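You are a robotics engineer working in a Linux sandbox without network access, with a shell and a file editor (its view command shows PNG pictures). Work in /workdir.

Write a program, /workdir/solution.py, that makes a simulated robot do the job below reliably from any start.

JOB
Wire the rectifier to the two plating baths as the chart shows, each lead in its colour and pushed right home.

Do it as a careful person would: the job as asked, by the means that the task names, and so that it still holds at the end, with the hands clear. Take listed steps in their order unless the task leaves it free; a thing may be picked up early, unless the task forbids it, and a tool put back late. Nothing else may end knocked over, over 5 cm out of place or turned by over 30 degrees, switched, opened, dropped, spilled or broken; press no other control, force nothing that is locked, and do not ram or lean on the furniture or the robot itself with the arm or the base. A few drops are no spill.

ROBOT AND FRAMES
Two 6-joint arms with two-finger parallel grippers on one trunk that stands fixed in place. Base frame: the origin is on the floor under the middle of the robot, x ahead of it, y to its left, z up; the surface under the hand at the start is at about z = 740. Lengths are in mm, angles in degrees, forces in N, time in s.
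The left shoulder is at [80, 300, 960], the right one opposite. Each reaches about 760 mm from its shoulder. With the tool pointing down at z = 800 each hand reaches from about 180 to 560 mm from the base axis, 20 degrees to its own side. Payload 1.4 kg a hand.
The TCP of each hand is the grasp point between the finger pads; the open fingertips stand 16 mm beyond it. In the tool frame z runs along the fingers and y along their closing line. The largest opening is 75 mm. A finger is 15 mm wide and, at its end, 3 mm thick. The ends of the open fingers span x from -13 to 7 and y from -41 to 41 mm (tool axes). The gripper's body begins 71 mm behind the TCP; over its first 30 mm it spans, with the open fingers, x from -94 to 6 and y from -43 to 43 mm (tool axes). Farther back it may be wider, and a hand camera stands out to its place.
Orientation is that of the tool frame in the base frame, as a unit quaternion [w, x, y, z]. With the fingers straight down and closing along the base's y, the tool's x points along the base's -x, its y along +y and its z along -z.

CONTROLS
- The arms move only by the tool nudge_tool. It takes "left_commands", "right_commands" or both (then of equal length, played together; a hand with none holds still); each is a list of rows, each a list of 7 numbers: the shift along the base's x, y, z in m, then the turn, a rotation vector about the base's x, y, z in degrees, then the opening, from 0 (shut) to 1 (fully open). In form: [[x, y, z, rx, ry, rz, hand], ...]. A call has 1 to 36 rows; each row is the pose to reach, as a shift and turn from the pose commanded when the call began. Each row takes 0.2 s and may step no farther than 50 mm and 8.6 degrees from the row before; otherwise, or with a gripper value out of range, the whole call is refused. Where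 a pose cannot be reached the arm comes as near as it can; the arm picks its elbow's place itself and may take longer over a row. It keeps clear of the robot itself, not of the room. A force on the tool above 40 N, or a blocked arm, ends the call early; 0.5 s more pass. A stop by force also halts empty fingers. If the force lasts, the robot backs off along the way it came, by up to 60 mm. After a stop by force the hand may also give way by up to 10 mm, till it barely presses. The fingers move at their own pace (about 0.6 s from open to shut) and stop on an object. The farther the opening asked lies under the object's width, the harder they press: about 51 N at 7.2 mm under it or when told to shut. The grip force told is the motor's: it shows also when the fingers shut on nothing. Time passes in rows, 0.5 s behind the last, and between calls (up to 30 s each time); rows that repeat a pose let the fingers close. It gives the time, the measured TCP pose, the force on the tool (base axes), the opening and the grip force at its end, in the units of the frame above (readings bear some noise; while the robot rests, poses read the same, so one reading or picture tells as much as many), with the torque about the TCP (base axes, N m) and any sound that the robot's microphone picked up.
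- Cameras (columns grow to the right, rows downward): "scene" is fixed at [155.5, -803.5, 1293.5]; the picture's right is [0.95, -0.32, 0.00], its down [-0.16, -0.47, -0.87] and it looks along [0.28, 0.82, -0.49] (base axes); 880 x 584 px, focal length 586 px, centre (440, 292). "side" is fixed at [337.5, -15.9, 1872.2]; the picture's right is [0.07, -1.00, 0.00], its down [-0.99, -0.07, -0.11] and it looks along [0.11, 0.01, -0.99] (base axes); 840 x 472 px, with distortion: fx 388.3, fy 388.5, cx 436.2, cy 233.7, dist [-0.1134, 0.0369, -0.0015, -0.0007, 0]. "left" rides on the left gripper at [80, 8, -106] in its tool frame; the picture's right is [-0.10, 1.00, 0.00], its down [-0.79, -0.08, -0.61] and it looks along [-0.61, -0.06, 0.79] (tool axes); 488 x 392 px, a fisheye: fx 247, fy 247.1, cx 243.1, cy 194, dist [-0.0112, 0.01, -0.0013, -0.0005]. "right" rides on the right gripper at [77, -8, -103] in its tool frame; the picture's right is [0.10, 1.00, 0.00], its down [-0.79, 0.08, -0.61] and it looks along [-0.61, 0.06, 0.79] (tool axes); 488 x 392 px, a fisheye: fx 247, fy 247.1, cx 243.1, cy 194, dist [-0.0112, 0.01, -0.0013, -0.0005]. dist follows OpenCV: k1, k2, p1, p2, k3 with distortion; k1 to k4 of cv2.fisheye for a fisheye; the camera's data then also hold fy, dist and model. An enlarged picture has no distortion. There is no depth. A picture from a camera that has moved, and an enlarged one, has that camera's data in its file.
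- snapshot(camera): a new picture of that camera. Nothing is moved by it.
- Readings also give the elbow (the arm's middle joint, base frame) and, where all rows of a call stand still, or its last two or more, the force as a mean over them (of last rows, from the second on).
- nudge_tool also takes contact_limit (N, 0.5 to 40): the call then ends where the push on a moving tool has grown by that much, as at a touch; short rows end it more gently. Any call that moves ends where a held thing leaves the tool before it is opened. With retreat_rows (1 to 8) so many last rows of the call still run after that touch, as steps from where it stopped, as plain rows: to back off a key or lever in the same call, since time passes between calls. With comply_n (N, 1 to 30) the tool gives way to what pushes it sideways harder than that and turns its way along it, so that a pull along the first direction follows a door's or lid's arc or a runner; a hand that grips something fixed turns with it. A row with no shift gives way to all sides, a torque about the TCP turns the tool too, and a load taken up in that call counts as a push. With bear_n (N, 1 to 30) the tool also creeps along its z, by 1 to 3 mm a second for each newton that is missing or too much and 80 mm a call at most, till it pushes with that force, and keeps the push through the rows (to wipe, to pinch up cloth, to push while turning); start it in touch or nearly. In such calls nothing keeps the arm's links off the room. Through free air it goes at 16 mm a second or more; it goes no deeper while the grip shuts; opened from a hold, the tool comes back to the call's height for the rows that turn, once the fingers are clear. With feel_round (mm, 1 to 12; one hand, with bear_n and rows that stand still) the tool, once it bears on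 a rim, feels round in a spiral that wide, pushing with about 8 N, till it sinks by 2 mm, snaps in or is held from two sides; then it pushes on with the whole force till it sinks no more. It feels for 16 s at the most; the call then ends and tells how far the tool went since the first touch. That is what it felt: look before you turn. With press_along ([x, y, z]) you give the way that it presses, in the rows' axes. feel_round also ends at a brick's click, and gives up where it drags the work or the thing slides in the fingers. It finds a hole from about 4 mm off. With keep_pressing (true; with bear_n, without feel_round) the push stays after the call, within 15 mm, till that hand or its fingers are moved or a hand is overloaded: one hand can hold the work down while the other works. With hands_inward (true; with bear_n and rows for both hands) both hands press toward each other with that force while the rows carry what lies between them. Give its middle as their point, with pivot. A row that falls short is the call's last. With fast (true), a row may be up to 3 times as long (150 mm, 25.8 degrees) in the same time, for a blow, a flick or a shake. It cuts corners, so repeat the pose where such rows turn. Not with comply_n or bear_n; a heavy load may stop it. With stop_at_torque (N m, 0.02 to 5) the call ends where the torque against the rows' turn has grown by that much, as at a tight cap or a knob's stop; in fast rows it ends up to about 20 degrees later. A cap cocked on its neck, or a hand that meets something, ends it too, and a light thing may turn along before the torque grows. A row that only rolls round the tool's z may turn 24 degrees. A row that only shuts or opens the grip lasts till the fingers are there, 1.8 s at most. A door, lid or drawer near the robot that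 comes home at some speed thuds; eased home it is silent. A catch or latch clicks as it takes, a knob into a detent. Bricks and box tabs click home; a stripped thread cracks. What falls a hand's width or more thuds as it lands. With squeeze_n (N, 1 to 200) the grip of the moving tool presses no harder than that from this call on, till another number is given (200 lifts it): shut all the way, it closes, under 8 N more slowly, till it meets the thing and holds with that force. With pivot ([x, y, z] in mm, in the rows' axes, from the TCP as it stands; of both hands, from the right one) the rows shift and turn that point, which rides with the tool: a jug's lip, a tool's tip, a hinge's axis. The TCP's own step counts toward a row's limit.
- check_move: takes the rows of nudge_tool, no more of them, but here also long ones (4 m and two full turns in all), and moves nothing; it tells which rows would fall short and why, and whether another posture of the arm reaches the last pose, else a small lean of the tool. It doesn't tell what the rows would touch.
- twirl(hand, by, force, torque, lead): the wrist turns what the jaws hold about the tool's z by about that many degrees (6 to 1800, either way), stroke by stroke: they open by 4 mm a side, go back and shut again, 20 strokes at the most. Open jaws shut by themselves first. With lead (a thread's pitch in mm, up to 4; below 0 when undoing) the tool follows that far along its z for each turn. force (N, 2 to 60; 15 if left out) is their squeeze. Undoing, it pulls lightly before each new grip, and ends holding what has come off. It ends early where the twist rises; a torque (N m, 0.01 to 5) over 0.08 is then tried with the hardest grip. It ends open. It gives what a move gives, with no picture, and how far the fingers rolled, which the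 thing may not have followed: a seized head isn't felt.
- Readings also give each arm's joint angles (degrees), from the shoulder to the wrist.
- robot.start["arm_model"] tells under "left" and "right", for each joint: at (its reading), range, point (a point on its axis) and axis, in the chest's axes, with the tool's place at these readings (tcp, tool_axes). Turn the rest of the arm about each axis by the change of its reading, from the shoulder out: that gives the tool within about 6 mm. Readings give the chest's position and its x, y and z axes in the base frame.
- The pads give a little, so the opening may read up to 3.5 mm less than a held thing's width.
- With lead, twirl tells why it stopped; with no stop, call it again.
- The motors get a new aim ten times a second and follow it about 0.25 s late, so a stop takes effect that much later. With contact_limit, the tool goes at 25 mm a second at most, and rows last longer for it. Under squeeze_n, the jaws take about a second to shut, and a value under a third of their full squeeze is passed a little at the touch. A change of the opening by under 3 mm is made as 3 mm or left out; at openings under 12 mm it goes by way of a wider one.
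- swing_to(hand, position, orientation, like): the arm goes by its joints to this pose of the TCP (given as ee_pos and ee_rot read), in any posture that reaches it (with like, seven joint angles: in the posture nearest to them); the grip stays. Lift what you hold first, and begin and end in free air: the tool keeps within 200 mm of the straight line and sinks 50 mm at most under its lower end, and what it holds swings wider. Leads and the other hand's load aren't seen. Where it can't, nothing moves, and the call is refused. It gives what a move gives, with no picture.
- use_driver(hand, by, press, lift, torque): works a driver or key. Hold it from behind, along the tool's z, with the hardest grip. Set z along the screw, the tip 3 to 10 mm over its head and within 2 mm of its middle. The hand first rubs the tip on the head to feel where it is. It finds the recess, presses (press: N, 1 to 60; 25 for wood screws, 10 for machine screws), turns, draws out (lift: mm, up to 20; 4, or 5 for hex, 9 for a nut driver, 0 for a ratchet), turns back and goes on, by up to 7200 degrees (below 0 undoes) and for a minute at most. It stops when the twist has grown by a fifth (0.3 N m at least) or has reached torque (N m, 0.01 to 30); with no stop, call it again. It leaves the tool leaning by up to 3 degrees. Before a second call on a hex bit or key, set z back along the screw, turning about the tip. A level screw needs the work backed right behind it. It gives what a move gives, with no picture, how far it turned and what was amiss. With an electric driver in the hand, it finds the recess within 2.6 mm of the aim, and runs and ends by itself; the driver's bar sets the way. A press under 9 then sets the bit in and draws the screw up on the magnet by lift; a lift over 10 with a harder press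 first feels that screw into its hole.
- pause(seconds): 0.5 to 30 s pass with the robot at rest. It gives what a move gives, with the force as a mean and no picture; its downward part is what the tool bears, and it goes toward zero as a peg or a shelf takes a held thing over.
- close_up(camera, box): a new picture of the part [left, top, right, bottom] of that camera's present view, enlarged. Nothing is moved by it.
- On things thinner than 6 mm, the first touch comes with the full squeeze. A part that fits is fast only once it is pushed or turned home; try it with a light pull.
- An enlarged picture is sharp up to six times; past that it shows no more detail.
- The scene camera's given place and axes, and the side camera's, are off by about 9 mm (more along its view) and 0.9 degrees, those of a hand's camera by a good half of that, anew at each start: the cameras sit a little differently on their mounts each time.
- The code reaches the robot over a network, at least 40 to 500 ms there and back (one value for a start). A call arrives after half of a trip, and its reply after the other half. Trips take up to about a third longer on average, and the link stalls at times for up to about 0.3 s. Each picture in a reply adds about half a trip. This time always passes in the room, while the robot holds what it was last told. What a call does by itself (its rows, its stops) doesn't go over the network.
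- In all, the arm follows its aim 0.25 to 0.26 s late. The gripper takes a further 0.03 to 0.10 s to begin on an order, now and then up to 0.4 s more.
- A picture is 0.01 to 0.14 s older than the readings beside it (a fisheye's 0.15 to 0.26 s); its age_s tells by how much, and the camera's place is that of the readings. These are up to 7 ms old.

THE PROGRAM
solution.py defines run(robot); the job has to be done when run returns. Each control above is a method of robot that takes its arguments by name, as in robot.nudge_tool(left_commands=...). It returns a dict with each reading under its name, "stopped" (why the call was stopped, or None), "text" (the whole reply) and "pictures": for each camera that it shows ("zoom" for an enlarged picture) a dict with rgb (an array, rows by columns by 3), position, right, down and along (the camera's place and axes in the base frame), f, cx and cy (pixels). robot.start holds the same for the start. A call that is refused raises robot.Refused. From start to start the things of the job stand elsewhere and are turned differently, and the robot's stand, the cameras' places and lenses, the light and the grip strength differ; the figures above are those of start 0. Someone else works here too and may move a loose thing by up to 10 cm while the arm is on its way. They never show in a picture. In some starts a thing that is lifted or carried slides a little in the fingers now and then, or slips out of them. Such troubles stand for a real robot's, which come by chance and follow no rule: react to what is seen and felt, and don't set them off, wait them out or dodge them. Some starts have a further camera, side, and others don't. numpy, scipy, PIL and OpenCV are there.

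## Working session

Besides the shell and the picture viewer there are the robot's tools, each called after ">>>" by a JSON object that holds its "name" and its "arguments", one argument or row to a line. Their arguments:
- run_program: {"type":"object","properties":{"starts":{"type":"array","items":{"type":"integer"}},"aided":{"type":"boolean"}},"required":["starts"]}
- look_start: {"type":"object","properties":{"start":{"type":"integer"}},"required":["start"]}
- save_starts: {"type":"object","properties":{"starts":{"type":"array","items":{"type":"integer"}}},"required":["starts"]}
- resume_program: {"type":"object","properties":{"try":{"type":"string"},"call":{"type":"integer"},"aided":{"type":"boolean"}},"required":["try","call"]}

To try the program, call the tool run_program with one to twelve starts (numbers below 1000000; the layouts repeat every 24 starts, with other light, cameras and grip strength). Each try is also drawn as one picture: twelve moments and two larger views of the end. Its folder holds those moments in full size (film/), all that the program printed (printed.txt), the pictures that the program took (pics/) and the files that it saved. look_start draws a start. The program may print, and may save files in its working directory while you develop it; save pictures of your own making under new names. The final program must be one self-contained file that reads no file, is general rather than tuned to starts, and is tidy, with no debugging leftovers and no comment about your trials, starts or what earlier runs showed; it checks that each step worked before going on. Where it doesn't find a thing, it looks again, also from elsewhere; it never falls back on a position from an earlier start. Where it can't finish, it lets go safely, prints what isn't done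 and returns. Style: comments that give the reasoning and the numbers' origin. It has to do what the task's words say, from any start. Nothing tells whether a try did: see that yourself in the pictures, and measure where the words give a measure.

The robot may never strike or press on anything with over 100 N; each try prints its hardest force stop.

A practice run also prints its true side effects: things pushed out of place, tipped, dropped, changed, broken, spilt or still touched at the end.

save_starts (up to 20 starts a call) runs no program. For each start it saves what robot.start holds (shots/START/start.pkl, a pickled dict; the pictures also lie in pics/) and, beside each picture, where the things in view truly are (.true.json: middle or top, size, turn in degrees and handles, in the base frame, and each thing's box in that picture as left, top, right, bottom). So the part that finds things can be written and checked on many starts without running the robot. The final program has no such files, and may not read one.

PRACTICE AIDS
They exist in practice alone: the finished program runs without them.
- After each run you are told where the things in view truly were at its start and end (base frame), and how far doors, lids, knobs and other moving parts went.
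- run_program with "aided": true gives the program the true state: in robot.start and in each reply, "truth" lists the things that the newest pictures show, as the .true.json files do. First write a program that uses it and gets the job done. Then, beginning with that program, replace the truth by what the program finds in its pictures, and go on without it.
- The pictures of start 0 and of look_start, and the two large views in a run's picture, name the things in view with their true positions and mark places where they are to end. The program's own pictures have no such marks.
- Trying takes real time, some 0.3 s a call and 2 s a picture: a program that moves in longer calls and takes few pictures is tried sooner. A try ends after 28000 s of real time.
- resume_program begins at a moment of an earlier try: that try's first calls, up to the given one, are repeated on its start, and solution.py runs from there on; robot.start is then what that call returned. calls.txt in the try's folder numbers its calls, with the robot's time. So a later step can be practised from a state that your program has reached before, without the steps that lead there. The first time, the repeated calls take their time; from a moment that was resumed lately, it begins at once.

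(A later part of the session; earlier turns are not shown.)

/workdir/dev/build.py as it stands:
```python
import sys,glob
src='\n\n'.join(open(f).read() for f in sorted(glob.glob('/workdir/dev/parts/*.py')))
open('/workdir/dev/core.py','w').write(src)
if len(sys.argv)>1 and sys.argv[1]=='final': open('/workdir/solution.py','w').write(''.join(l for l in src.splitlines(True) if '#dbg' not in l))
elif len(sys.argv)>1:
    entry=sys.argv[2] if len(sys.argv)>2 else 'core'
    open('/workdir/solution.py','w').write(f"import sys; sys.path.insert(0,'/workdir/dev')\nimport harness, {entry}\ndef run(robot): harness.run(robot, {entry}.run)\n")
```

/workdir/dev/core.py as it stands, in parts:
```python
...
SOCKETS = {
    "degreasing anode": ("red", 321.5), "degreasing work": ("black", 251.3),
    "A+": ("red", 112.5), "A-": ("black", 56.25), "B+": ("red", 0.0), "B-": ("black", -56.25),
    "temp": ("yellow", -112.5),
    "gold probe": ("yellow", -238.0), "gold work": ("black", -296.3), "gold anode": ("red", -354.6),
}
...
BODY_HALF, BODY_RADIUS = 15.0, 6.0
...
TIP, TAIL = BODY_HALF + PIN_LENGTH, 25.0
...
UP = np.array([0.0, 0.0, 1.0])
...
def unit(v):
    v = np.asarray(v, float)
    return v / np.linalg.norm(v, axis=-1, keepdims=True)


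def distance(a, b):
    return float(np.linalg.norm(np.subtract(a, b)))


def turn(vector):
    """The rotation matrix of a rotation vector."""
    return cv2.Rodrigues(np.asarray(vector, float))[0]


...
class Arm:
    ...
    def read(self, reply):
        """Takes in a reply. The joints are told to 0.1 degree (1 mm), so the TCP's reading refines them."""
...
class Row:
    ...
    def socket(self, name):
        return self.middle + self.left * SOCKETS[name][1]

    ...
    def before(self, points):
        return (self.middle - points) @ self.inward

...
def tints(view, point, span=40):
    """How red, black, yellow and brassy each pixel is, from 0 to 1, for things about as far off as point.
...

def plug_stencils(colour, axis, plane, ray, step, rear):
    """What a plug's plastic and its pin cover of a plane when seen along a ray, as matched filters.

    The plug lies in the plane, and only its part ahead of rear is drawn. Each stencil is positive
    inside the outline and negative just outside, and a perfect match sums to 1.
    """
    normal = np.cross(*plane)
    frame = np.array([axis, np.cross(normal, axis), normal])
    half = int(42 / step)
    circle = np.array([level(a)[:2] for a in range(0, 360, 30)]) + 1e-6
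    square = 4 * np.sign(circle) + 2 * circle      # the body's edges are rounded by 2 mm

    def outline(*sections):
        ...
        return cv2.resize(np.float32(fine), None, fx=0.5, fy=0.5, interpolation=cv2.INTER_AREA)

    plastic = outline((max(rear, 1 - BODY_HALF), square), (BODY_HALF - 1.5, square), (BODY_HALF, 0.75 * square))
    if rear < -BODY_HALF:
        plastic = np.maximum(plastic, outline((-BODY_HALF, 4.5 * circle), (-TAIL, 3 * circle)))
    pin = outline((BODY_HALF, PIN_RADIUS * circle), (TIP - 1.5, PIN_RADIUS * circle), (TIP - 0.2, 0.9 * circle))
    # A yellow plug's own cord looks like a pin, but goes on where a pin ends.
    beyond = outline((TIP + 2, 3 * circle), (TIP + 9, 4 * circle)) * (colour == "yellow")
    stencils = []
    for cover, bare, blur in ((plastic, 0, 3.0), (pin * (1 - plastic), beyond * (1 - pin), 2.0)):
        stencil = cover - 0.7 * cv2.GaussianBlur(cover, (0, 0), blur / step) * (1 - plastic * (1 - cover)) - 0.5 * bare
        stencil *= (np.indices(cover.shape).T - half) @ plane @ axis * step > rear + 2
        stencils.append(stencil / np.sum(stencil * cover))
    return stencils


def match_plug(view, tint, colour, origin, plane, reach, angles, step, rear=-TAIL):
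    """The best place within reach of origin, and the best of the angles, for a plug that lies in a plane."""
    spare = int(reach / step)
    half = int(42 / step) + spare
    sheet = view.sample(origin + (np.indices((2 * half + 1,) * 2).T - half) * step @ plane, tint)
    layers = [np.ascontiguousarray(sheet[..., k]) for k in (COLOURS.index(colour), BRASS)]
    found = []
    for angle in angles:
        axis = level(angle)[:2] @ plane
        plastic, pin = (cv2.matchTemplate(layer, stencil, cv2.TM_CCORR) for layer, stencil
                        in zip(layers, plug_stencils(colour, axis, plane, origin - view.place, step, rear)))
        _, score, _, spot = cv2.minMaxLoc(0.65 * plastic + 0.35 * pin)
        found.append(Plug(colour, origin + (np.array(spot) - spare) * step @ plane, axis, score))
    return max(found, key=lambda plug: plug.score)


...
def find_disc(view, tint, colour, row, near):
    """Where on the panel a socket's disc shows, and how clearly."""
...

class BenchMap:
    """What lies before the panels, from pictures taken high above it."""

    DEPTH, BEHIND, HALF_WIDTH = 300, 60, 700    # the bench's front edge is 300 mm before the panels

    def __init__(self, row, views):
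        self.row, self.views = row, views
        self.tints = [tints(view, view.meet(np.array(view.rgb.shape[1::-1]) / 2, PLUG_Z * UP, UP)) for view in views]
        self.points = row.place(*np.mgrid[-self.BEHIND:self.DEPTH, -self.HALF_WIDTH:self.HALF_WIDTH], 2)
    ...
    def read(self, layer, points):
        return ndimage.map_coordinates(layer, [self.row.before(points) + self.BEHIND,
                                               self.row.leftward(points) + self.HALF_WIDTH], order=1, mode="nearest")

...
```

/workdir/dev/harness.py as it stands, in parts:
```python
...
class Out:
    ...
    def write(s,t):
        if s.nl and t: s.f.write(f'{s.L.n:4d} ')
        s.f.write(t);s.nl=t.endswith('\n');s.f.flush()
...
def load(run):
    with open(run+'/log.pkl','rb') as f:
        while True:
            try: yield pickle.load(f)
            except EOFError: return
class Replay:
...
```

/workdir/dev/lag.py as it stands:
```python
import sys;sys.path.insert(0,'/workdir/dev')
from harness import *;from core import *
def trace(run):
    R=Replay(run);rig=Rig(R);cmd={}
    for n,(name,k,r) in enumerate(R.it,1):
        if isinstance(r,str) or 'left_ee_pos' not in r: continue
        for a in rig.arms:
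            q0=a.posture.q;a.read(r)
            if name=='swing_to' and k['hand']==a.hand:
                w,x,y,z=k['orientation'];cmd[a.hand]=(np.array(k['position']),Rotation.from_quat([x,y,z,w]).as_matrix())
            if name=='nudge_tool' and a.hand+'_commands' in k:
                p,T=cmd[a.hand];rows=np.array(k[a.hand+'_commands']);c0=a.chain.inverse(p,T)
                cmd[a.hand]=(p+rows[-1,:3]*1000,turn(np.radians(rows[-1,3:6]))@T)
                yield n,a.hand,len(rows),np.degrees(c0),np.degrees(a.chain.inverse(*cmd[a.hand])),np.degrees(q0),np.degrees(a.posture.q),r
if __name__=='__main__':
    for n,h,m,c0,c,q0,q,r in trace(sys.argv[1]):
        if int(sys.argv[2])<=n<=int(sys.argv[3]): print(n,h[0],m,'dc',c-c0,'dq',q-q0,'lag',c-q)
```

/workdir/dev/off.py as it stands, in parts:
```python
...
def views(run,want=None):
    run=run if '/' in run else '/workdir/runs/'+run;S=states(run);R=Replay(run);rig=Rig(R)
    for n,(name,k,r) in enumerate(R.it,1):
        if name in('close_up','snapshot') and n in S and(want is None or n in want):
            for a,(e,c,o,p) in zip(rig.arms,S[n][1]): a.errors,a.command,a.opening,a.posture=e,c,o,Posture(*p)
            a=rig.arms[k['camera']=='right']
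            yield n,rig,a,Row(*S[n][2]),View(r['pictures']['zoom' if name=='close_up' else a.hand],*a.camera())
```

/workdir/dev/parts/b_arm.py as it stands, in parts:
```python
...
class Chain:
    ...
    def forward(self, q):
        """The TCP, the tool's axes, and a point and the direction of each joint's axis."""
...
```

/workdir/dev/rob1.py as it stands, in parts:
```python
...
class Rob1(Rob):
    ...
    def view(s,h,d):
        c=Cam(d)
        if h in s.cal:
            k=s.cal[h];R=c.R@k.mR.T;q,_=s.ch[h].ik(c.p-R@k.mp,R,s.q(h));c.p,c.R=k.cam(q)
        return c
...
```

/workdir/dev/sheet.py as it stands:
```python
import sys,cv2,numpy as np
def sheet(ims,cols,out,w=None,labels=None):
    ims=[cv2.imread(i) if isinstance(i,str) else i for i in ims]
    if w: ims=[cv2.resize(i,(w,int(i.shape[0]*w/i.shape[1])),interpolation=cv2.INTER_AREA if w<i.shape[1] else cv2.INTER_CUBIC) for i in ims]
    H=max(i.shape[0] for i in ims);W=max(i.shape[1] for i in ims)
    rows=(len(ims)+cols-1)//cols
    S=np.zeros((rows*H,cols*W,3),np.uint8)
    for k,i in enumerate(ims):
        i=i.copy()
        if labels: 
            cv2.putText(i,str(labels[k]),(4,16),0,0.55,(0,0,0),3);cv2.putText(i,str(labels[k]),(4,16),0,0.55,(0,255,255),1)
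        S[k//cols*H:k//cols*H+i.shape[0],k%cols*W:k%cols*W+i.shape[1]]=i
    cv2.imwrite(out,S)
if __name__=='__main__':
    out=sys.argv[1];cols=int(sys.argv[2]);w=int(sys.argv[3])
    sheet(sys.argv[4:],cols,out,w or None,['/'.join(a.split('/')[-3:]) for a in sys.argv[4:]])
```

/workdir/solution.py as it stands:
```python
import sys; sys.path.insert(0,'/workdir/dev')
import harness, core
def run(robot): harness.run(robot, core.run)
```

```bash
cd /workdir && python3 - <<'E'
import sys;sys.path.insert(0,'/workdir/dev')
from lag import *
for run,ns in(('019_start15',(110,146,255)),('019_start6',(213,216,219,220,239,251,253)),('019_start4',(219,220))):
    R=Replay('runs/'+run);rig=Rig(R)
    for n,h,m,c0,c,q0,q,r in trace('runs/'+run):
        if n in ns:
            a=rig.arms[h=='right'];p,T,P,A=a.chain.forward(np.radians(q));print(run,n,h,'q',q.round(1),'lag',(c-q).round(1),'tcp',p.round());print('     ',*P.round())
print(a.chain.links,a.chain.wrist,np.degrees(a.chain.range))
E
ls runs/019_start6/film runs/019_start6/pics | head -30
```

```text
019_start15 110 right q [ 30.1  12.8 121.6  14.6  77.6 -23.9] lag [ 0.8  1.6  0.  -1.  -0.3  0.6] tcp [383. -91. 863.]
      [  60. -300.  919.] [  77. -290.  960.] [ 128. -261. 1218.] [ 315. -152. 1089.] [ 378. -116. 1046.] [ 360. -117.  996.]
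019_start15 146 right q [ 30.1  11.5 121.7  15.3  77.7 -24.3] lag [ 0.8  2.8 -0.1 -1.7 -0.4  1. ] tcp [383. -92. 869.]
      [  60. -300.  919.] [  77. -290.  960.] [ 123. -263. 1219.] [ 313. -153. 1095.] [ 375. -117. 1052.] [ 358. -118. 1002.]
019_start15 255 right q [ 44.7  24.7 104.6  16.9  85.1 -11.6] lag [ 0.1  2.3 -0.7 -0.4 -0.8  0.6] tcp [380.  25. 868.]
      [  60. -300.  919.] [  74. -286.  960.] [ 152. -208. 1200.] [ 314.  -48. 1092.] [ 367.    4. 1052.] [ 355.   -3. 1001.]
019_start6 213 left q [ -0.9  47.7  85.6  82.8 104.5 112.2] lag [-0.1  0.9 -0.7  0.7  0.5  0.6] tcp [363. 307. 805.]
      [ 60. 300. 919.] [ 80. 300. 960.] [ 275.  303. 1137.] [ 495.  307. 1013.] [483. 307. 930.] [431. 315. 926.]
019_start6 216 left q [  0.7  45.9  95.3  72.5 104.1 112.9] lag [ 1.   2.5  0.6  0.7 -0.1  0.3] tcp [348. 298. 777.]
      [ 60. 300. 919.] [ 80. 300. 960.] [ 269.  298. 1144.] [470. 295. 990.] [461. 295. 907.] [410. 304. 900.]
019_start6 219 left q [  1.6  46.9  96.8  72.4 103.6 113.6] lag [ 1.   2.6  1.  -2.1 -0.3  0.3] tcp [335. 292. 770.]
      [ 60. 300. 919.] [ 80. 299. 960.] [ 273.  294. 1140.] [466. 289. 978.] [454. 289. 895.] [402. 299. 891.]
019_start6 220 left q [  1.6  46.9  96.9  72.4 103.6 113.7] lag [ 1.   2.6  1.  -2.1 -0.3  0.2] tcp [335. 293. 770.]
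      [ 60. 300. 919.] [ 80. 299. 960.] [ 273.  294. 1140.] [466. 289. 978.] [454. 289. 895.] [402. 299. 890.]
019_start6 239 left q [ 14.2  22.7 140.1  27.1 127.1 106.5] lag [-0.1  1.4  0.2 -0.9 -0.4  0.2] tcp [293. 310. 756.]
      [ 60. 300. 919.] [ 79. 295. 960.] [ 178.  270. 1203.] [304. 238. 987.] [329. 232. 907.] [292. 263. 887.]
019_start6 251 left q [ 28.   -3.  152.9   8.7 122.7  54.7] lag [10.2  5.1 -6.3 27.2  4.2 43.5] tcp [302. 239. 815.]
      [ 60. 300. 919.] [ 77. 291. 960.] [  65.  297. 1224.] [ 220.  215. 1042.] [276. 185. 987.] [262. 214. 945.]
019_start6 253 left q [ 28.   -3.  152.9   8.7 122.7  54.7] lag [10.9 19.9 -2.2  9.4  4.  43.9] tcp [302. 239. 815.]
      [ 60. 300. 919.] [ 77. 291. 960.] [  65.  297. 1224.] [ 220.  215. 1042.] [276. 185. 987.] [262. 214. 945.]
019_start4 219 right q [ 14.9  14.1 154.6  23.7 127.2 113.9] lag [-0.4  1.3  0.6 -1.9  0.3 -0.2] tcp [ 231. -325.  758.]
      [  60. -300.  919.] [  79. -295.  960.] [ 142. -278. 1216.] [ 245. -251.  987.] [ 267. -245.  907.] [ 229. -277.  888.]
019_start4 220 right q [ 14.9  14.  154.6  23.8 127.4 113.5] lag [-0.4  1.3  0.7 -2.   0.1  0.2] tcp [ 232. -326.  759.]
      [  60. -300.  919.] [  79. -295.  960.] [ 141. -278. 1216.] [ 245. -251.  988.] [ 267. -245.  907.] [ 229. -277.  888.]
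(263.9920832146298, 252.19236705340634, 73.97289626221614) [ -44.06    0.03 -166.35] [[-148.    173.  ]
 [ -88.    118.  ]
 [  28.78  175.  ]
 [ -88.     88.  ]
 [   2.    178.  ]
 [-118.    118.  ]]
runs/019_start6/film:
00_0s.png
01_24s.png
02_48s.png
03_73s.png
04_99s.png
05_131s.png
06_156s.png
07_197s.png
08_244s.png
09_311s.png
10_394s.png
11_491s.png

runs/019_start6/pics:
000_left.json
000_left.png
000_right.json
000_right.png
000_scene.json
000_scene.png
000_side.json
000_side.png
006_left.json
006_left.png
010_left.json
010_left.png
013_left.json
013_left.png
017_left.json
```

View /workdir/runs/019_start6/film.png

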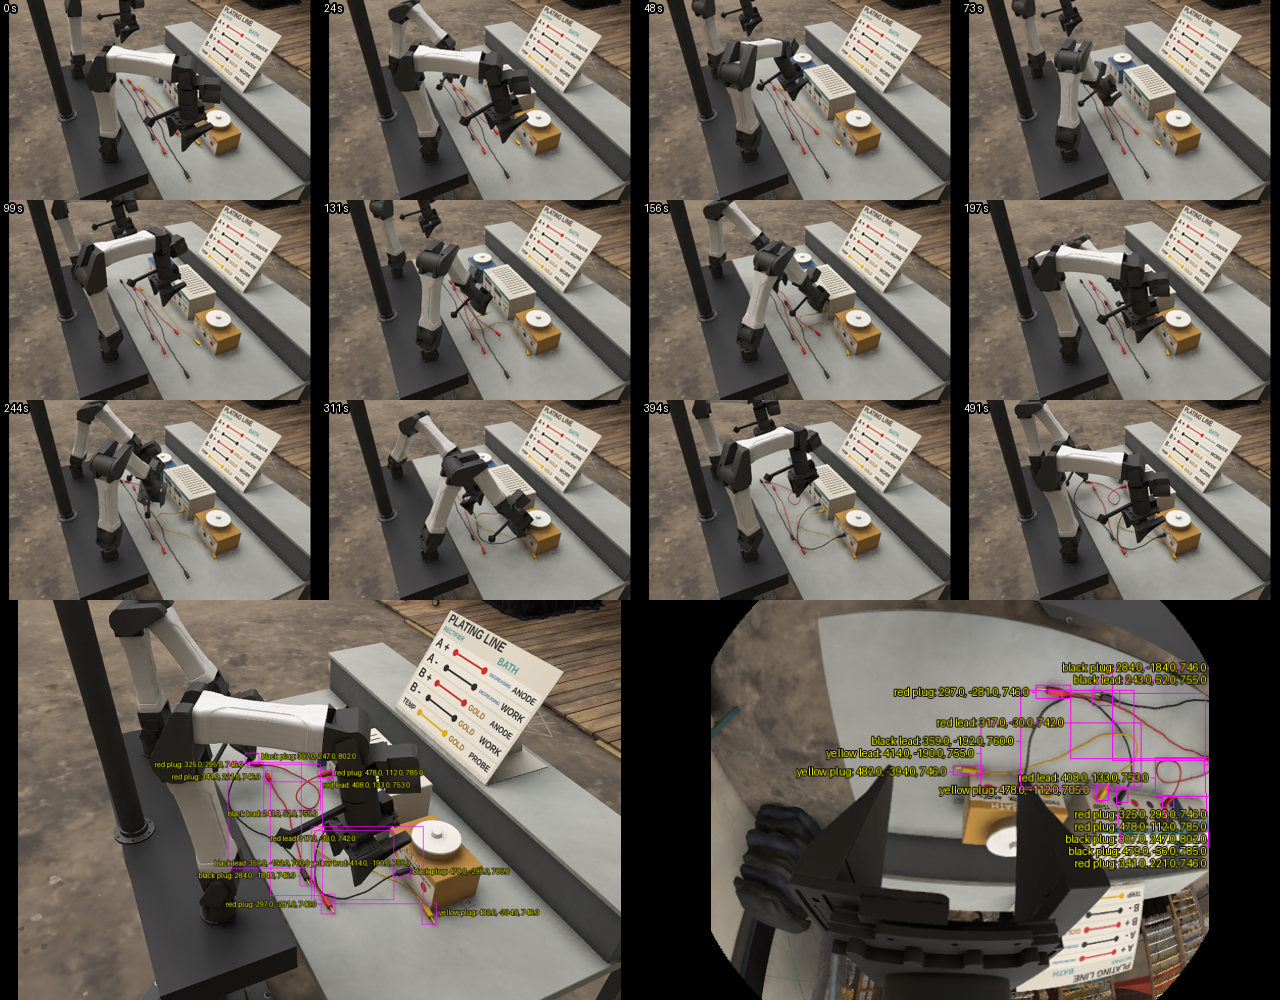

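```bash
cd /workdir && ls runs/019_start4/film runs/019_start4/d | tr '\n' ' '; grep -n "^2[12][0-9]" runs/019_start4/calls.txt | head -20; python3 dev/sheet.py v/a.png 2 640 runs/019_start4/d/0216_hover.jpg runs/019_start4/d/0211_map.jpg runs/019_start6/film/00_0s.png runs/019_start6/film/07_197s.png
```

```text
runs/019_start4/d: 0065_map.jpg 0065_map.pkl 0070_hover.jpg 0082_held.jpg 0091_home.jpg 0098_map.jpg 0098_map.pkl 0103_hover.jpg 0115_held.jpg 0128_home.jpg 0135_map.jpg 0135_map.pkl 0140_hover.jpg 0153_held.jpg 0162_home.jpg 0169_map.jpg 0169_map.pkl 0174_hover.jpg 0189_held.jpg 0204_home.jpg 0211_map.jpg 0211_map.pkl 0216_hover.jpg 0231_map.jpg 0231_map.pkl 0236_hover.jpg 0249_held.jpg  runs/019_start4/film: 00_0s.png 01_24s.png 02_41s.png 03_64s.png 04_99s.png 05_120s.png 06_154s.png 07_182s.png 08_236s.png 09_304s.png 10_357s.png 11_431s.png 210:210 345.1 s close_up
211:211 345.2 s close_up
212:212 355.5 s nudge_tool
213:213 357.2 s nudge_tool
214:214 361.1 s nudge_tool
215:215 362.2 s pause
216:216 362.3 s close_up
217:217 364.0 s nudge_tool
218:218 364.7 s nudge_tool
219:219 366.1 s nudge_tool
220:220 366.9 s nudge_tool
221:221 368.3 s nudge_tool
222:222 369.8 s nudge_tool
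223:223 371.4 s nudge_tool
224:224 375.2 s nudge_tool
225:225 376.0 s swing_to
226:226 377.4 s nudge_tool
227:227 378.4 s pause
228:228 378.5 s close_up
229:229 378.6 s close_up
```

View /workdir/v/a.png

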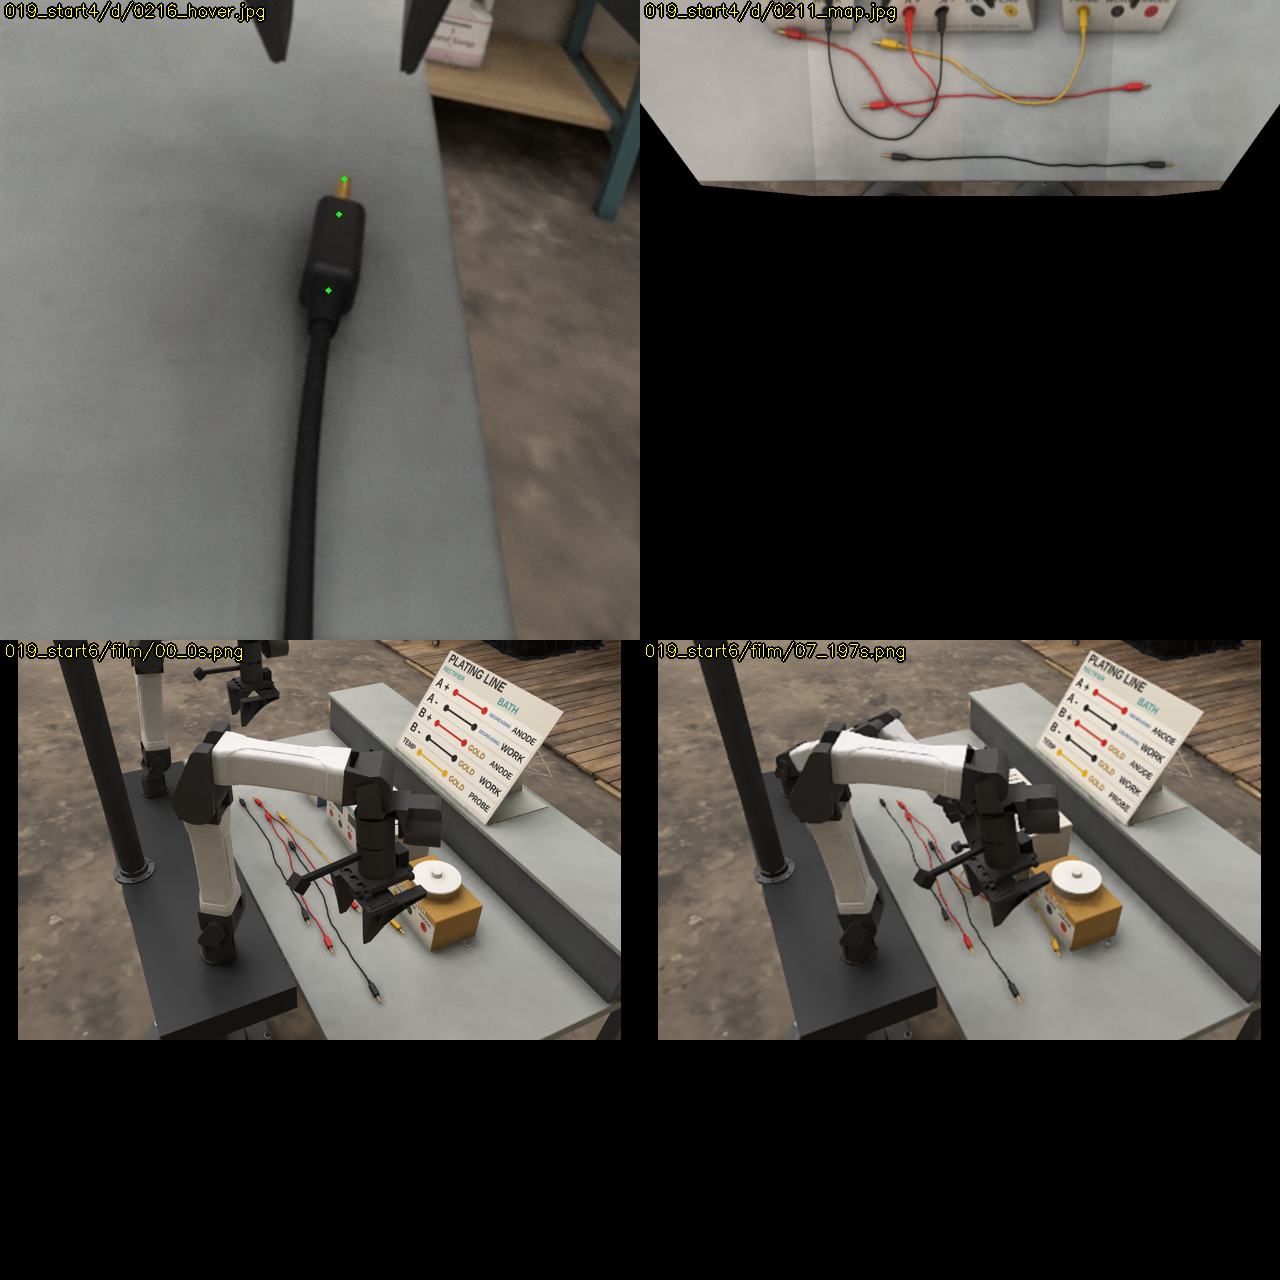

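```bash
cd /workdir && cat > dev/picks.py <<'E'
import sys,re,glob;sys.path.insert(0,'/workdir/dev')
from harness import *;from core import *
vec=lambda s:np.array(re.search(r'\[(.*?)\]',s).group(1).split(),float)
D=[]
for d in sorted(sum((glob.glob(f'/workdir/runs/{a}*') for a in sys.argv[1:]),[])):
    recs=[];cur=None
    for l in open(d+'/out.txt'):
        w=l.split()
        if len(w)<2: continue
        if w[1]=='hover': cur=dict(n=int(w[0]),hover=vec(l));recs.append(cur)
        elif w[1] in('shut','held') and cur and w[1] not in cur: cur[w[1]]=vec(l)
    recs={r['n']:r for r in recs if 'held' in r}
    for n,(name,k,r) in enumerate(load(d)):
        if n in recs:
            p=r['pictures']['zoom'];ax=unit(np.r_[p['along'][:2],0]);c=recs[n]
            D.append([c['hover']@ax,c['hover']@np.cross(UP,ax),*c['shut'],c['held'][0]+c['shut'][0],c['held'][2]+c['shut'][2]])
D=np.array(D);D=D[np.argsort(D[:,0])];print(D.round(1))
for k in(5,6): p=np.polyfit(D[:,0],D[:,k],1);print(k,p,D[:,k].std(),(D[:,k]-np.polyval(p,D[:,0])).std())
E
python3 dev/picks.py 019
```

```text
[[-3.7 -0.9 -1.9 -0.4  0.5  4.3 -2.9]
 [-3.6 -0.4  0.4  0.2  0.5  1.7 -1.2]
 [-2.7 -1.   0.9  0.4  0.8  0.9 -0.5]
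 [-2.2  1.8  0.9 -1.   3.   0.6 -0.2]
 [-2.   3.5  0.7 -1.2  2.3  1.2 -0.7]
 [-1.6 -1.4  0.   0.7  4.2 -0.2  0.4]
 [-1.3 -3.8 -0.4 -1.2 -0.2  2.9 -1.9]
 [-0.6  0.4  0.2  0.9  1.   0.5 -1.1]
 [-0.4  2.  -0.1  1.   0.9 -1.6  0.4]
 [-0.1  3.  -0.8 -1.8  1.4  0.7 -0.6]
 [-0.1 -2.5 -0.2 -0.3  0.2  3.5  0.2]
 [ 0.2  2.5 -0.8  1.7  3.6  0.1  0.1]
 [ 0.5 -1.   0.3 -0.8 -0.1  0.8 -0.6]
 [ 0.8 -2.6 -0.7 -1.3 -0.3  0.5  0. ]
 [ 0.8  3.4  2.6 -3.8  6.7  1.3 -0.4]
 [ 1.1 -2.2  0.3  0.1  1.   0.8 -0.1]
 [ 1.2  1.3  0.3 -3.4  3.5  1.   1.7]
 [ 1.3  2.2 -0.3  1.8  0.1 -0.3  0.1]
 [ 1.4  0.6 -1.  -1.   0.5  0.7  1.2]
 [ 1.5 -0.6 -1.2  0.2  0.3  1.   0.1]
 [ 1.5 -2.  -0.8 -0.8  0.1  0.5 -0.8]
 [ 1.6  1.9 -1.2  1.6  1.  -0.2  1.3]
 [ 1.7  1.1  6.2 -2.8  8.6  2.3 -8.4]
 [ 1.8  0.3  1.7 -2.   2.8  0.9 -0.4]
 [ 2.   0.2  0.8  1.3  2.3 -0.5  2.5]
 [ 2.2  1.2  2.  -3.6  4.4 -0.8  0.4]
 [ 2.5 -0.5  0.7  0.3  0.6  0.9 -0.1]
 [ 2.9 -1.3 -0.7 -0.9  1.  -0.5  1. ]
 [ 3.  -0.6 -0.8 -1.9  0.4 -0.6  0.4]
 [ 3.  -3.1  3.4  0.6  8.8  0.9  0.3]
 [ 3.3  2.3  0.5 -2.   3.9 -0.8  0.2]
 [ 3.3 -1.9  0.2 -1.5  0.8 -0.6 -0.1]
 [ 3.3  3.7  0.9  1.6  0.8 -2.   0.6]
 [ 3.3  2.6  0.4  1.3  1.4 -0.4  1.1]
 [ 3.4  3.3 -1.   0.6  1.  -3.   1. ]
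 [ 3.4 -0.8 -0.9 -1.2  1.5 -1.4  1.3]
 [ 3.5  0.4 -0.2  0.9  1.2 -0.5  1.5]
 [ 3.5 -0.3 -0.  -1.5  1.4 -0.3  1.9]
 [ 3.5  0.6 -0.1 -0.7  1.2 -0.4  1.2]
 [ 3.5 -3.1  0.2 -1.2  0.8 -0.   0.1]
 [ 3.6 -0.3  1.  -2.6  2.9  0.   0.9]
 [ 3.6  4.4  0.2  3.2  0.9 -1.9  0.7]
 [ 4.1 -2.4  0.7 -1.7  0.8 -0.5 -0.1]
 [ 4.4  4.8 -0.1  1.4  0.9 -3.4 -0.4]
 [ 4.4 -1.8  0.6 -1.4  1.4 -2.2  1. ]
 [ 4.4  4.1 -0.1  1.6  1.4 -2.2  1.4]
 [ 5.   1.2  0.6  1.6  2.5 -4.2  2.2]
 [ 5.   0.2  0.2 -1.1  1.4 -1.5  1. ]
 [ 5.  -0.4  1.   4.6  3.7  0.7 -1. ]
 [ 6.   0.2  0.7 -1.7  1.  -0.3  0.5]
 [ 6.1  1.7  0.2  0.4  2.1 -2.6  1.9]
 [ 6.3  1.4  1.4  0.1  1.7 -3.1  2.7]
 [ 6.7  4.   3.9  2.2  3.4 -5.6  1.9]]
5 [-0.52  0.84] 1.792589964962671 1.2558972206559258
6 [ 0.29 -0.39] 1.6063584053537658 1.4320057627217078
```

```bash
cd /workdir && cat > dev/desync.py <<'E'
import sys,glob;sys.path.insert(0,'/workdir/dev')
from lag import *
for d in sorted(sum((glob.glob(f'/workdir/runs/{a}*') for a in sys.argv[1:]),[])):
    out={'left':[],'right':[]}
    for n,h,m,c0,c,q0,q,r in trace(d):
        if m>=7 and r[h+'_ee_pos'][2]>825:
            ex=np.abs(c-q-np.degrees(Arm.DROOP))-np.degrees(Arm.FRICTION);out[h].append(f'{n}:{ex.max()*10:.0f}')
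    for h in out: print(d.split('/')[-1],h,*out[h])
E
python3 dev/desync.py 019_start5 019_start16 019_start17 019_start6; grep -h "down" runs/019_start{5,16,17,6}/out.txt | grep -v lay | cut -c1-60 | paste - - -
```

```text
019_start16 left 3:1 6:2 12:4 24:-0 27:6 30:2 60:4 66:6 77:1 92:1 99:4 111:-0 128:3 165:-1 203:-1 209:3 219:-1 240:1 257:1 273:2 280:6 293:11 309:4 316:2 326:5
019_start16 right 31:4 34:5 40:2 52:4 55:1 58:3 93:5 129:0 149:4 164:5 185:2 202:5 239:5 274:4 310:1
019_start17 left 3:3 6:3 9:2 12:1 24:3 27:2 30:4 60:3 66:3 78:13 97:4 104:4 114:9 129:3 165:2 173:4 202:4 208:3 218:6 233:3 240:1 251:9
019_start17 right 31:3 34:4 40:5 52:1 55:4 58:5 98:4 130:3 147:0 164:0 182:6 201:7 234:2
019_start5 left 3:4 6:2 12:2 24:1 27:2 30:3 59:3 66:4 76:2 102:3 108:4 118:4 133:3 166:2 197:2 203:3 213:2 227:0 244:5 259:1 266:3 277:4 293:2 300:6 310:6 334:0 370:2 406:1
019_start5 right 31:1 34:2 40:1 52:1 55:4 58:1 60:1 101:0 134:3 150:2 165:2 172:3 182:1 196:0 228:1 260:3 294:4 333:1 350:1 371:3 377:1 387:2 405:2
019_start6 left 3:3 6:3 9:3 12:2 24:3 27:1 30:4 76:5 95:2 104:5 135:4 154:3 168:2 188:3 205:0 224:2
019_start6 right 31:2 34:2 55:2 58:0 96:4 102:-1 113:2 134:3 169:3 204:4 211:6 243:3 250:1
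  72    down [ 1.75 -3.14  5.62] (37.0, 0, -8)	 114    down [-0.09  0.66  1.94] (37.0, 0, 16)	 146    down [-0.2  -0.72  1.27] (37.0, 0, -16)
 178    down [-0.12  0.82  4.09] (37.0, 0, 0)	 209    down [ 0.64 -0.86  1.17] (37.0, 0, 0)	 240    down [ 0.75 -0.74  3.05] (37.0, 0, 0)
 273    down [ 0.12 -1.21  1.38] (37.0, 0, 0)	 306    down [ 4.53 -2.29  9.16] (37.0, 0, 0)	 346    down [-1.24 -0.97  0.77] (37.0, 0, 0)
 383    down [ 1.05 -1.08  3.55] (37.0, -7, 23)	  73    down [ 0.16 -1.96 -0.25] (37.0, 0, 0)	 107    down [-0.35  0.22  0.37] (37.0, -7, -8)
 145    down [-0.34  1.69  0.97] (37.0, 0, 0)	 181    down [0.57 0.15 0.88] (37.0, 0, 0)	 215    down [0.08 0.95 1.24] (37.0, 0, 0)
 253    down [ 0.77 -1.6   0.57] (37.0, 0, 0)	 289    down [-1.17 -0.92  0.24] (37.0, 0, 0)	 322    down [-0.2   1.54  0.42] (37.0, 0, 0)
  74    down [-1.01 -1.81 -0.17] (37.0, 0, 0)	 110    down [0.36 0.98 1.05] (37.0, -7, -16)	 143    down [0.18 0.89 0.6 ] (37.0, 0, 0)
 178    down [1.32 0.43 3.41] (37.0, 0, 0)	 214    down [-0.28 -1.    1.3 ] (37.0, 0, 0)	 247    down [-0.42  1.43  1.83] (37.0, 0, 0)
  72    down [-1.42  1.74  3.49] (37.0, 0, 0)	 109    down [-0.7  -0.75  2.65] (37.0, 0, 0)	 150    down [-0.15 -2.11  1.08] (37.0, 0, 0)
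 184    down [ 0.69 -1.03  3.45] (37.0, 0, 0)	 219    down [-1.09 -5.07 13.21] (37.0, -14, 30)	 239    down [3.26 0.98 3.52] (37.0, 0, 0)
```

```bash
cd /workdir && python3 dev/lag.py runs/019_start5 290 325 | sed 's/dc \[[^]]*\]//' | cut -c1-140; echo; python3 dev/lag.py runs/019_start5 66 90 | sed 's/dc \[[^]]*\]//' | cut -c1-140
```

```text
290 r 4  dq [ 0.04 -0.   -0.01  0.    0.09 -0.1 ] lag [-0.    0.64 -0.29 -0.58 -0.1  -0.41]
291 r 5  dq [ -0.01 -10.71   4.3    6.09  -0.06  -0.06] lag [ 0.13 -0.82  0.21  0.89  0.01 -0.25]
293 l 13  dq [-35.06 -33.29   4.48  51.76   5.39  18.92] lag [-0.04 -0.72  0.26  0.55  0.39  0.37]
294 r 10  dq [ 14.82 -15.71 -31.94  75.21   2.12  15.05] lag [ 0.4  -0.22 -1.08  0.82  0.4   0.44]
300 l 8  dq [-44.83 -10.8   12.56  -1.46  -6.96 -44.35] lag [-0.22 -0.91  0.95 -0.23 -0.52 -0.58]
301 r 4  dq [-0.03  0.   -0.19  0.2  -0.05 -0.01] lag [ 0.3  -0.23 -0.76  0.47  0.33  0.45]
302 r 12  dq [ 26.83  30.66  13.89 -68.28 -20.22 -38.84] lag [ 0.25  0.76  0.53 -0.67 -0.48 -0.37]
305 r 5  dq [ 0.11  5.36  1.42 -6.6  -0.84 -1.01] lag [ 0.23  0.91  0.   -0.1  -0.36 -0.57]
306 r 4  dq [ 0.04  1.56 -0.27 -2.52 -0.05 -0.34] lag [ 0.23  1.66 -0.22 -0.21  0.12 -0.23]
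307 r 4  dq [-0.03  0.24 -0.09 -0.51 -0.16 -0.13] lag [ 0.26  1.41 -0.13  0.3   0.28 -0.09]
308 r 8  dq [ -3.2  -10.81   5.21   3.4    0.13  -3.01] lag [ 0.43 -1.09  0.02  4.44 -1.47  0.89]
309 r 14  dq [ 0.25 -4.75  6.81  4.8  40.61 61.5 ] lag [-0.29  0.47 -0.75  0.8   0.46  0.65]
310 l 12  dq [ 51.41  16.28  24.77 -59.37 -12.9    0.53] lag [ 0.38  0.54  0.88 -0.87 -0.25  0.18]
313 r 9  dq [ -5.33  11.07 -13.64   0.87  -2.72  -5.01] lag [-0.25  0.84 -0.74  0.35 -0.28 -0.05]
316 r 3  dq [  3.19  -3.55  13.2  -20.71   7.96  -1.96] lag [ 0.18 -0.96  0.44 -0.74  0.32 -0.5 ]
319 r 2  dq [-1.09  1.05 -1.62 -1.41 -0.42 -1.36] lag [-0.24  0.69 -0.76 -0.24 -0.05 -0.18]
320 r 5  dq [-0.44  0.53 -1.38  1.   -0.11 -0.43] lag [-1.19  0.78 -2.15 -3.73  0.98 -0.19]
321 r 2  dq [-0.03  0.09 -0.3   0.43 -0.01 -0.21] lag [-1.38  0.64 -2.16 -5.08  1.3   0.01]
322 r 11  dq [ 0.02  0.01 -0.24  0.47  0.11  0.02] lag [-1.42  0.66 -1.97 -5.53  1.18 -0.02]
323 r 12  dq [-0.65  0.4  -0.1  -1.29 -0.54  0.16] lag [-0.75  0.26 -1.87 -4.24  1.72 -0.17]
324 r 4  dq [-0.51  0.86 -1.38  0.3  -0.27 -0.44] lag [-1.31  0.15 -2.38 -5.05  1.68 -0.4 ]
325 r 13  dq [-0.2   0.05 -0.68  0.8  -0.09  0.18] lag [ -1.52  -1.62  -1.5  -11.4    4.36  -0.41]

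66 l 7  dq [-38.61  -9.7   11.47  -1.34  -5.47 -37.78] lag [-0.44 -0.59  0.49 -0.39 -0.63 -0.77]
67 r 4  dq [ 0.01  0.19 -0.1   0.24  0.13 -0.1 ] lag [ 0.17  0.39 -0.4   0.21  0.15  0.32]
68 r 16  dq [ 26.47  47.79 -18.87 -46.21 -30.65 -66.4 ] lag [ 0.19  1.   -0.64 -0.52 -0.58 -0.08]
71 r 6  dq [ 0.36  3.44  3.48 -8.26  1.55  3.79] lag [ 0.26  0.82  0.35 -0.5   0.32  0.26]
72 r 4  dq [-0.37  1.93 -0.7  -2.14 -0.04 -0.35] lag [-0.22  1.14 -0.52 -0.09 -0.33 -0.28]
73 r 4  dq [ 0.   -0.01 -0.13 -0.09 -0.11  0.07] lag [-0.22  1.16 -0.39 -0.   -0.22 -0.36]
74 r 8  dq [ -2.19 -10.01   7.23   5.39  -1.12  -2.4 ] lag [ 0.2  -1.11 -0.53  0.22  0.28  0.28]
75 r 20  dq [ 12.03 -13.53  22.31 -10.5   53.49  95.15] lag [ 0.26  0.73 -0.78  0.62  0.41  0.58]
76 l 10  dq [ 41.32  13.83  27.81 -56.92 -17.05  -9.51] lag [ 0.37  0.5   0.49 -0.52 -0.46 -0.28]
79 r 9  dq [ -5.68  10.99 -13.92   0.79  -2.45  -5.08] lag [-0.34  0.73 -0.75  0.61 -0.53 -0.58]
82 r 1  dq [ 0.39 -0.79  2.12 -1.99  0.92 -0.78] lag [ 0.39 -1.28  0.15 -0.38  0.64 -0.19]
85 r 2  dq [-0.96  0.75 -3.8   1.26 -0.39 -0.83] lag [-0.33  1.08 -0.38  0.29 -0.22 -0.24]
86 r 1  dq [-0.09  0.32  0.03  0.04  0.05  0.39] lag [-0.24  0.75  0.7  -0.46  0.53  0.17]
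87 r 1  dq [-0.06  0.04  0.58 -0.42  0.19 -0.41] lag [-0.2   0.72  0.12 -0.04  0.34 -0.22]
88 r 1  dq [ 0.45  0.3  -0.93  1.09 -0.05  0.56] lag [ 0.11  0.45 -0.05 -0.43 -0.13  0.02]
89 r 1  dq [-0.34 -0.01 -0.   -0.12 -0.02 -0.42] lag [-0.3  -1.07  1.05 -1.01 -0.18 -0.36]
90 r 5  dq [-0.41  0.54 -1.29  0.91 -0.   -0.61] lag [-1.41  0.74 -1.82 -4.58  1.36 -0.21]
```

```bash
cd /workdir && cat dev/off.py; python3 dev/sheet.py v/a.png 4 320 runs/019_start1/d/*home.jpg runs/019_start5/d/0{3,4}*home.jpg runs/019_start17/d/02*home.jpg runs/019_start4/d/0204_home.jpg runs/019_start6/d/01*home.jpg
```

```text
"""offline access to the views of a run with the arms' state"""
import sys,pickle;sys.path.insert(0,'/workdir/dev')
from harness import *;from core import *
def states(run):
    S={}
    with open(run+'/state.pkl','rb') as f:
        try:
            while True: s=pickle.load(f);S[s[0]]=s
        except EOFError: return S
def views(run,want=None):
    run=run if '/' in run else '/workdir/runs/'+run;S=states(run);R=Replay(run);rig=Rig(R)
    for n,(name,k,r) in enumerate(R.it,1):
        if name in('close_up','snapshot') and n in S and(want is None or n in want):
            for a,(e,c,o,p) in zip(rig.arms,S[n][1]): a.errors,a.command,a.opening,a.posture=e,c,o,Posture(*p)
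            a=rig.arms[k['camera']=='right']
            yield n,rig,a,Row(*S[n][2]),View(r['pictures']['zoom' if name=='close_up' else a.hand],*a.camera())
```

View /workdir/v/a.png

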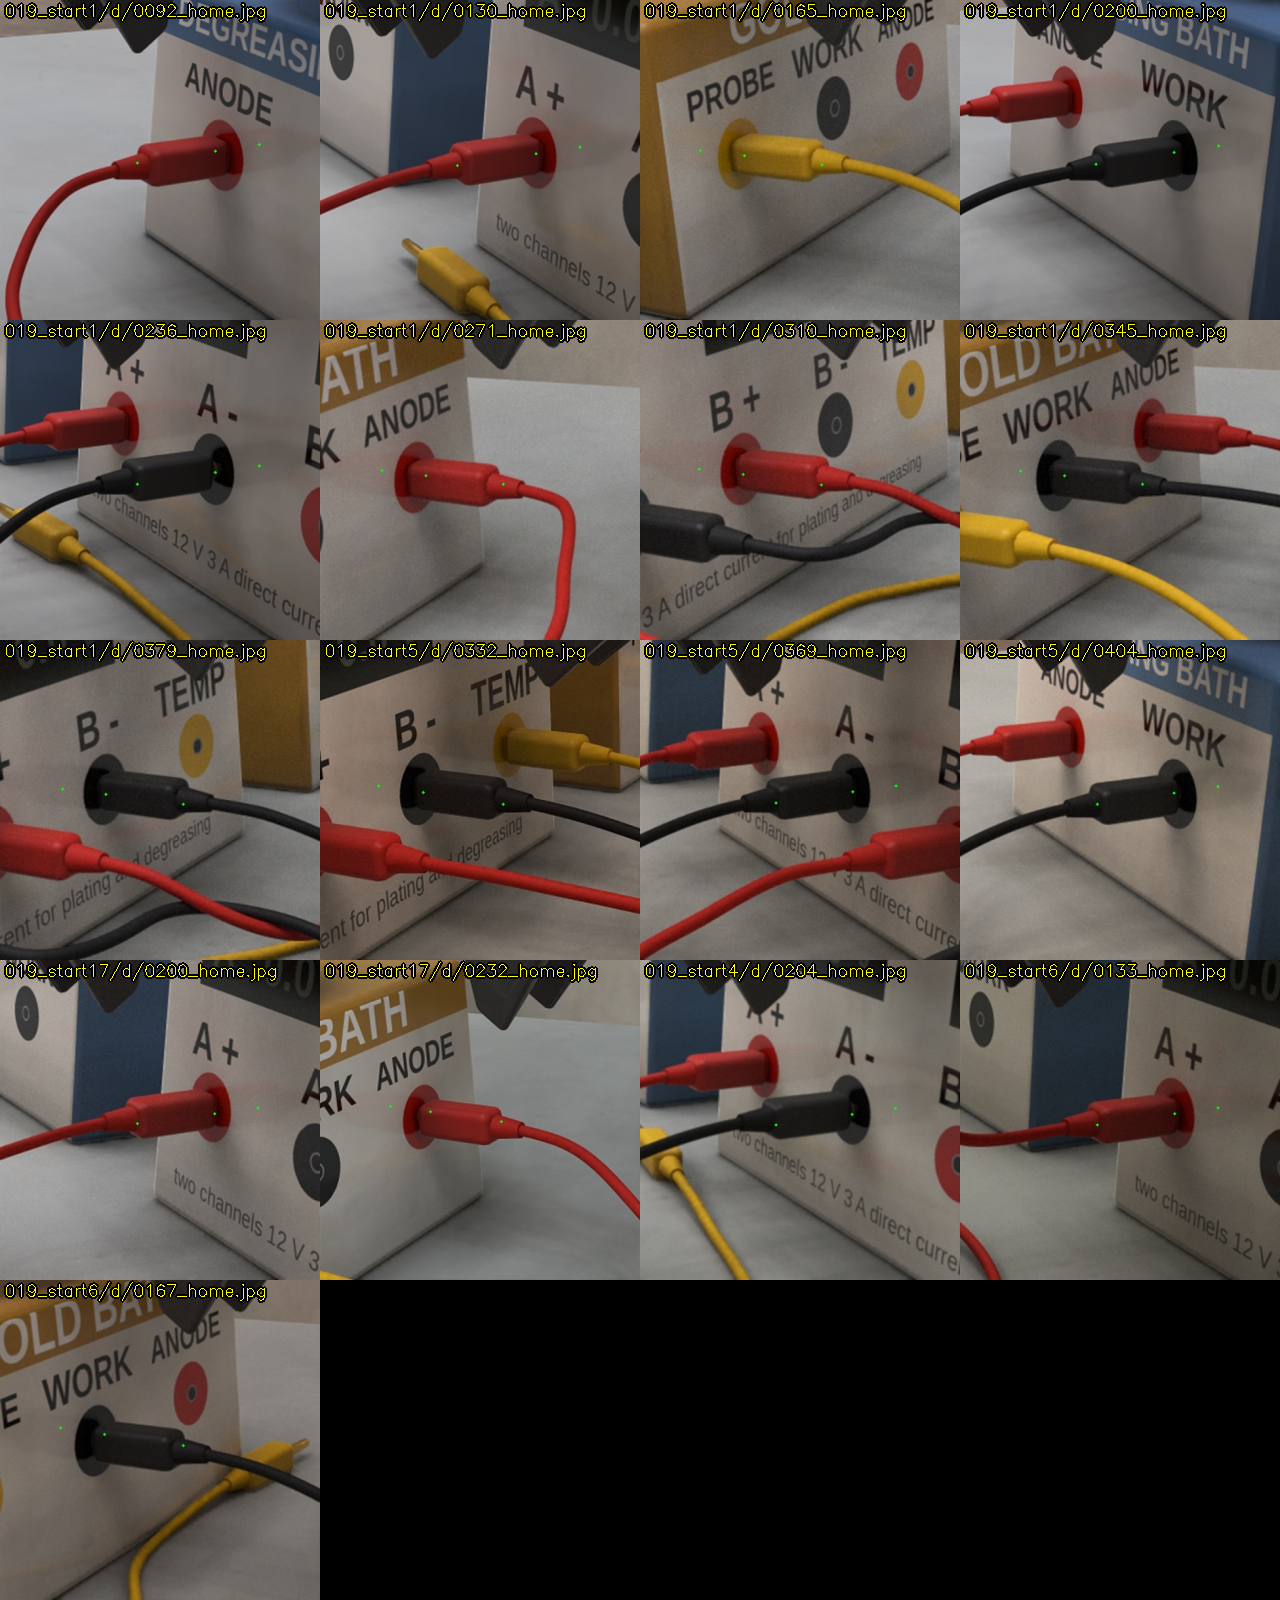

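```bash
cd /workdir && python3 - <<'E'
p='dev/parts/d_sight.py';s=open(p).read()
s=s.replace('def plug_stencils(colour, axis, plane, ray, step, rear):','def plug_stencils(colour, axis, plane, ray, step, rear, front):')
s=s.replace("The plug lies in the plane, and only its part ahead of rear is drawn. Each stencil is positive\n    inside","The plug lies in the plane, and only its part from rear to front counts. Each stencil is positive\n    inside")
s=s.replace("""    stencils = []
    for cover, bare""","""    along = (np.indices(pin.shape).T - half) @ plane @ axis * step
    stencils = []
    for cover, bare""")
s=s.replace("""        stencil *= (np.indices(cover.shape).T - half) @ plane @ axis * step > rear + 2
        stencils.append(stencil / np.sum(stencil * cover))""","""        stencil *= (rear + 2 < along) & (along < front)
        stencils.append(stencil / max(1, np.sum(stencil * cover)))""")
s=s.replace("angles, step, rear=-TAIL):","angles, step, rear=-TAIL, front=np.inf):").replace("origin - view.place, step, rear)))","origin - view.place, step, rear, front)))")
s=s.replace('''class BenchMap:''','''def standing_out(view, row, name):
    """By how much the plug in a socket stands out from right home; None if none is seen in it.

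    Plug and disc have one colour, so the body's rear shoulder is measured against the disc's rim.
    """
    hole, colour = row.socket(name), SOCKETS[name][0]
    tint = tints(view, hole)
    disc = find_disc(view, tint, colour, row, hole)[0]
    across = unit(np.cross(row.inward, hole - view.place))
    plug = max((match_plug(view, tint, colour, disc - (BODY_HALF + 4) * row.inward,
                           np.array([row.inward, turn(np.radians(roll) * row.inward) @ across]), 8, [0], 0.2, front=-3)
                for roll in range(-45, 45, 15)), key=lambda plug: plug.score)
    DBG_OFFSET(plug, disc)  #dbg
    return row.before(plug.middle) - BODY_HALF if plug.score > 0.3 else None


class BenchMap:''')
open(p,'w').write(s)
E
python3 dev/build.py; cat > dev/ev4.py <<'E'
import sys,glob,time;sys.path.insert(0,'/workdir/dev')
from off import *
import core,os
ROWX=[540,490,540,490,490,540,490,540,490,490,540,490,540,490,490,540,490,540,540,490,490,490,490,490]
if not os.path.exists('/tmp/home.pkl'):
    D=[]
    for d in sorted(glob.glob('/workdir/runs/019*')):
        ns={int(os.path.basename(f)[:4]) for f in glob.glob(d+'/d/*home.jpg')};rx=ROWX[int(d.split('start')[1])%24]
        T={n:r['truth'] for n,(_,k,r) in enumerate(load(d)) if n in ns}
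        N={int(l.split()[0]):l.split('home in ')[1].strip()[:-1] for l in open(d+'/out.txt') if 'home in' in l}
        for n,rig,a,row,v in views(d,ns):
            c=min((t['centre'] for t in T[n] if 'plug' in t['name']),key=lambda c:distance(c,row.socket(N[n])))
            D.append((d[-11:],n,N[n],row,v,rx-11-c[0]))
    pickle.dump(D,open('/tmp/home.pkl','wb'))
D=pickle.load(open('/tmp/home.pkl','rb'));X=[]
core.DBG_OFFSET=lambda p,d:X.append((p.middle-d,p.score))
for d,n,name,row,v,t in sorted(D,key=lambda x:x[-1]):
    g=standing_out(v,row,name);print(d,n,name[:8],t,round(g,2),X[-1][0][1:],round(X[-1][1],2))
E
time python3 dev/ev4.py | paste - - 
```

```text
Traceback (most recent call last):
  File "/workdir/dev/ev4.py", line 18, in <module>
    g=standing_out(v,row,name);print(d,n,name[:8],t,round(g,2),X[-1][0][1:],round(X[-1][1],2))
                                                    ~~~~~^^^^^
TypeError: type NoneType doesn't define __round__ method

real	0m1.756s
user	0m1.161s
sys	0m0.483s
```

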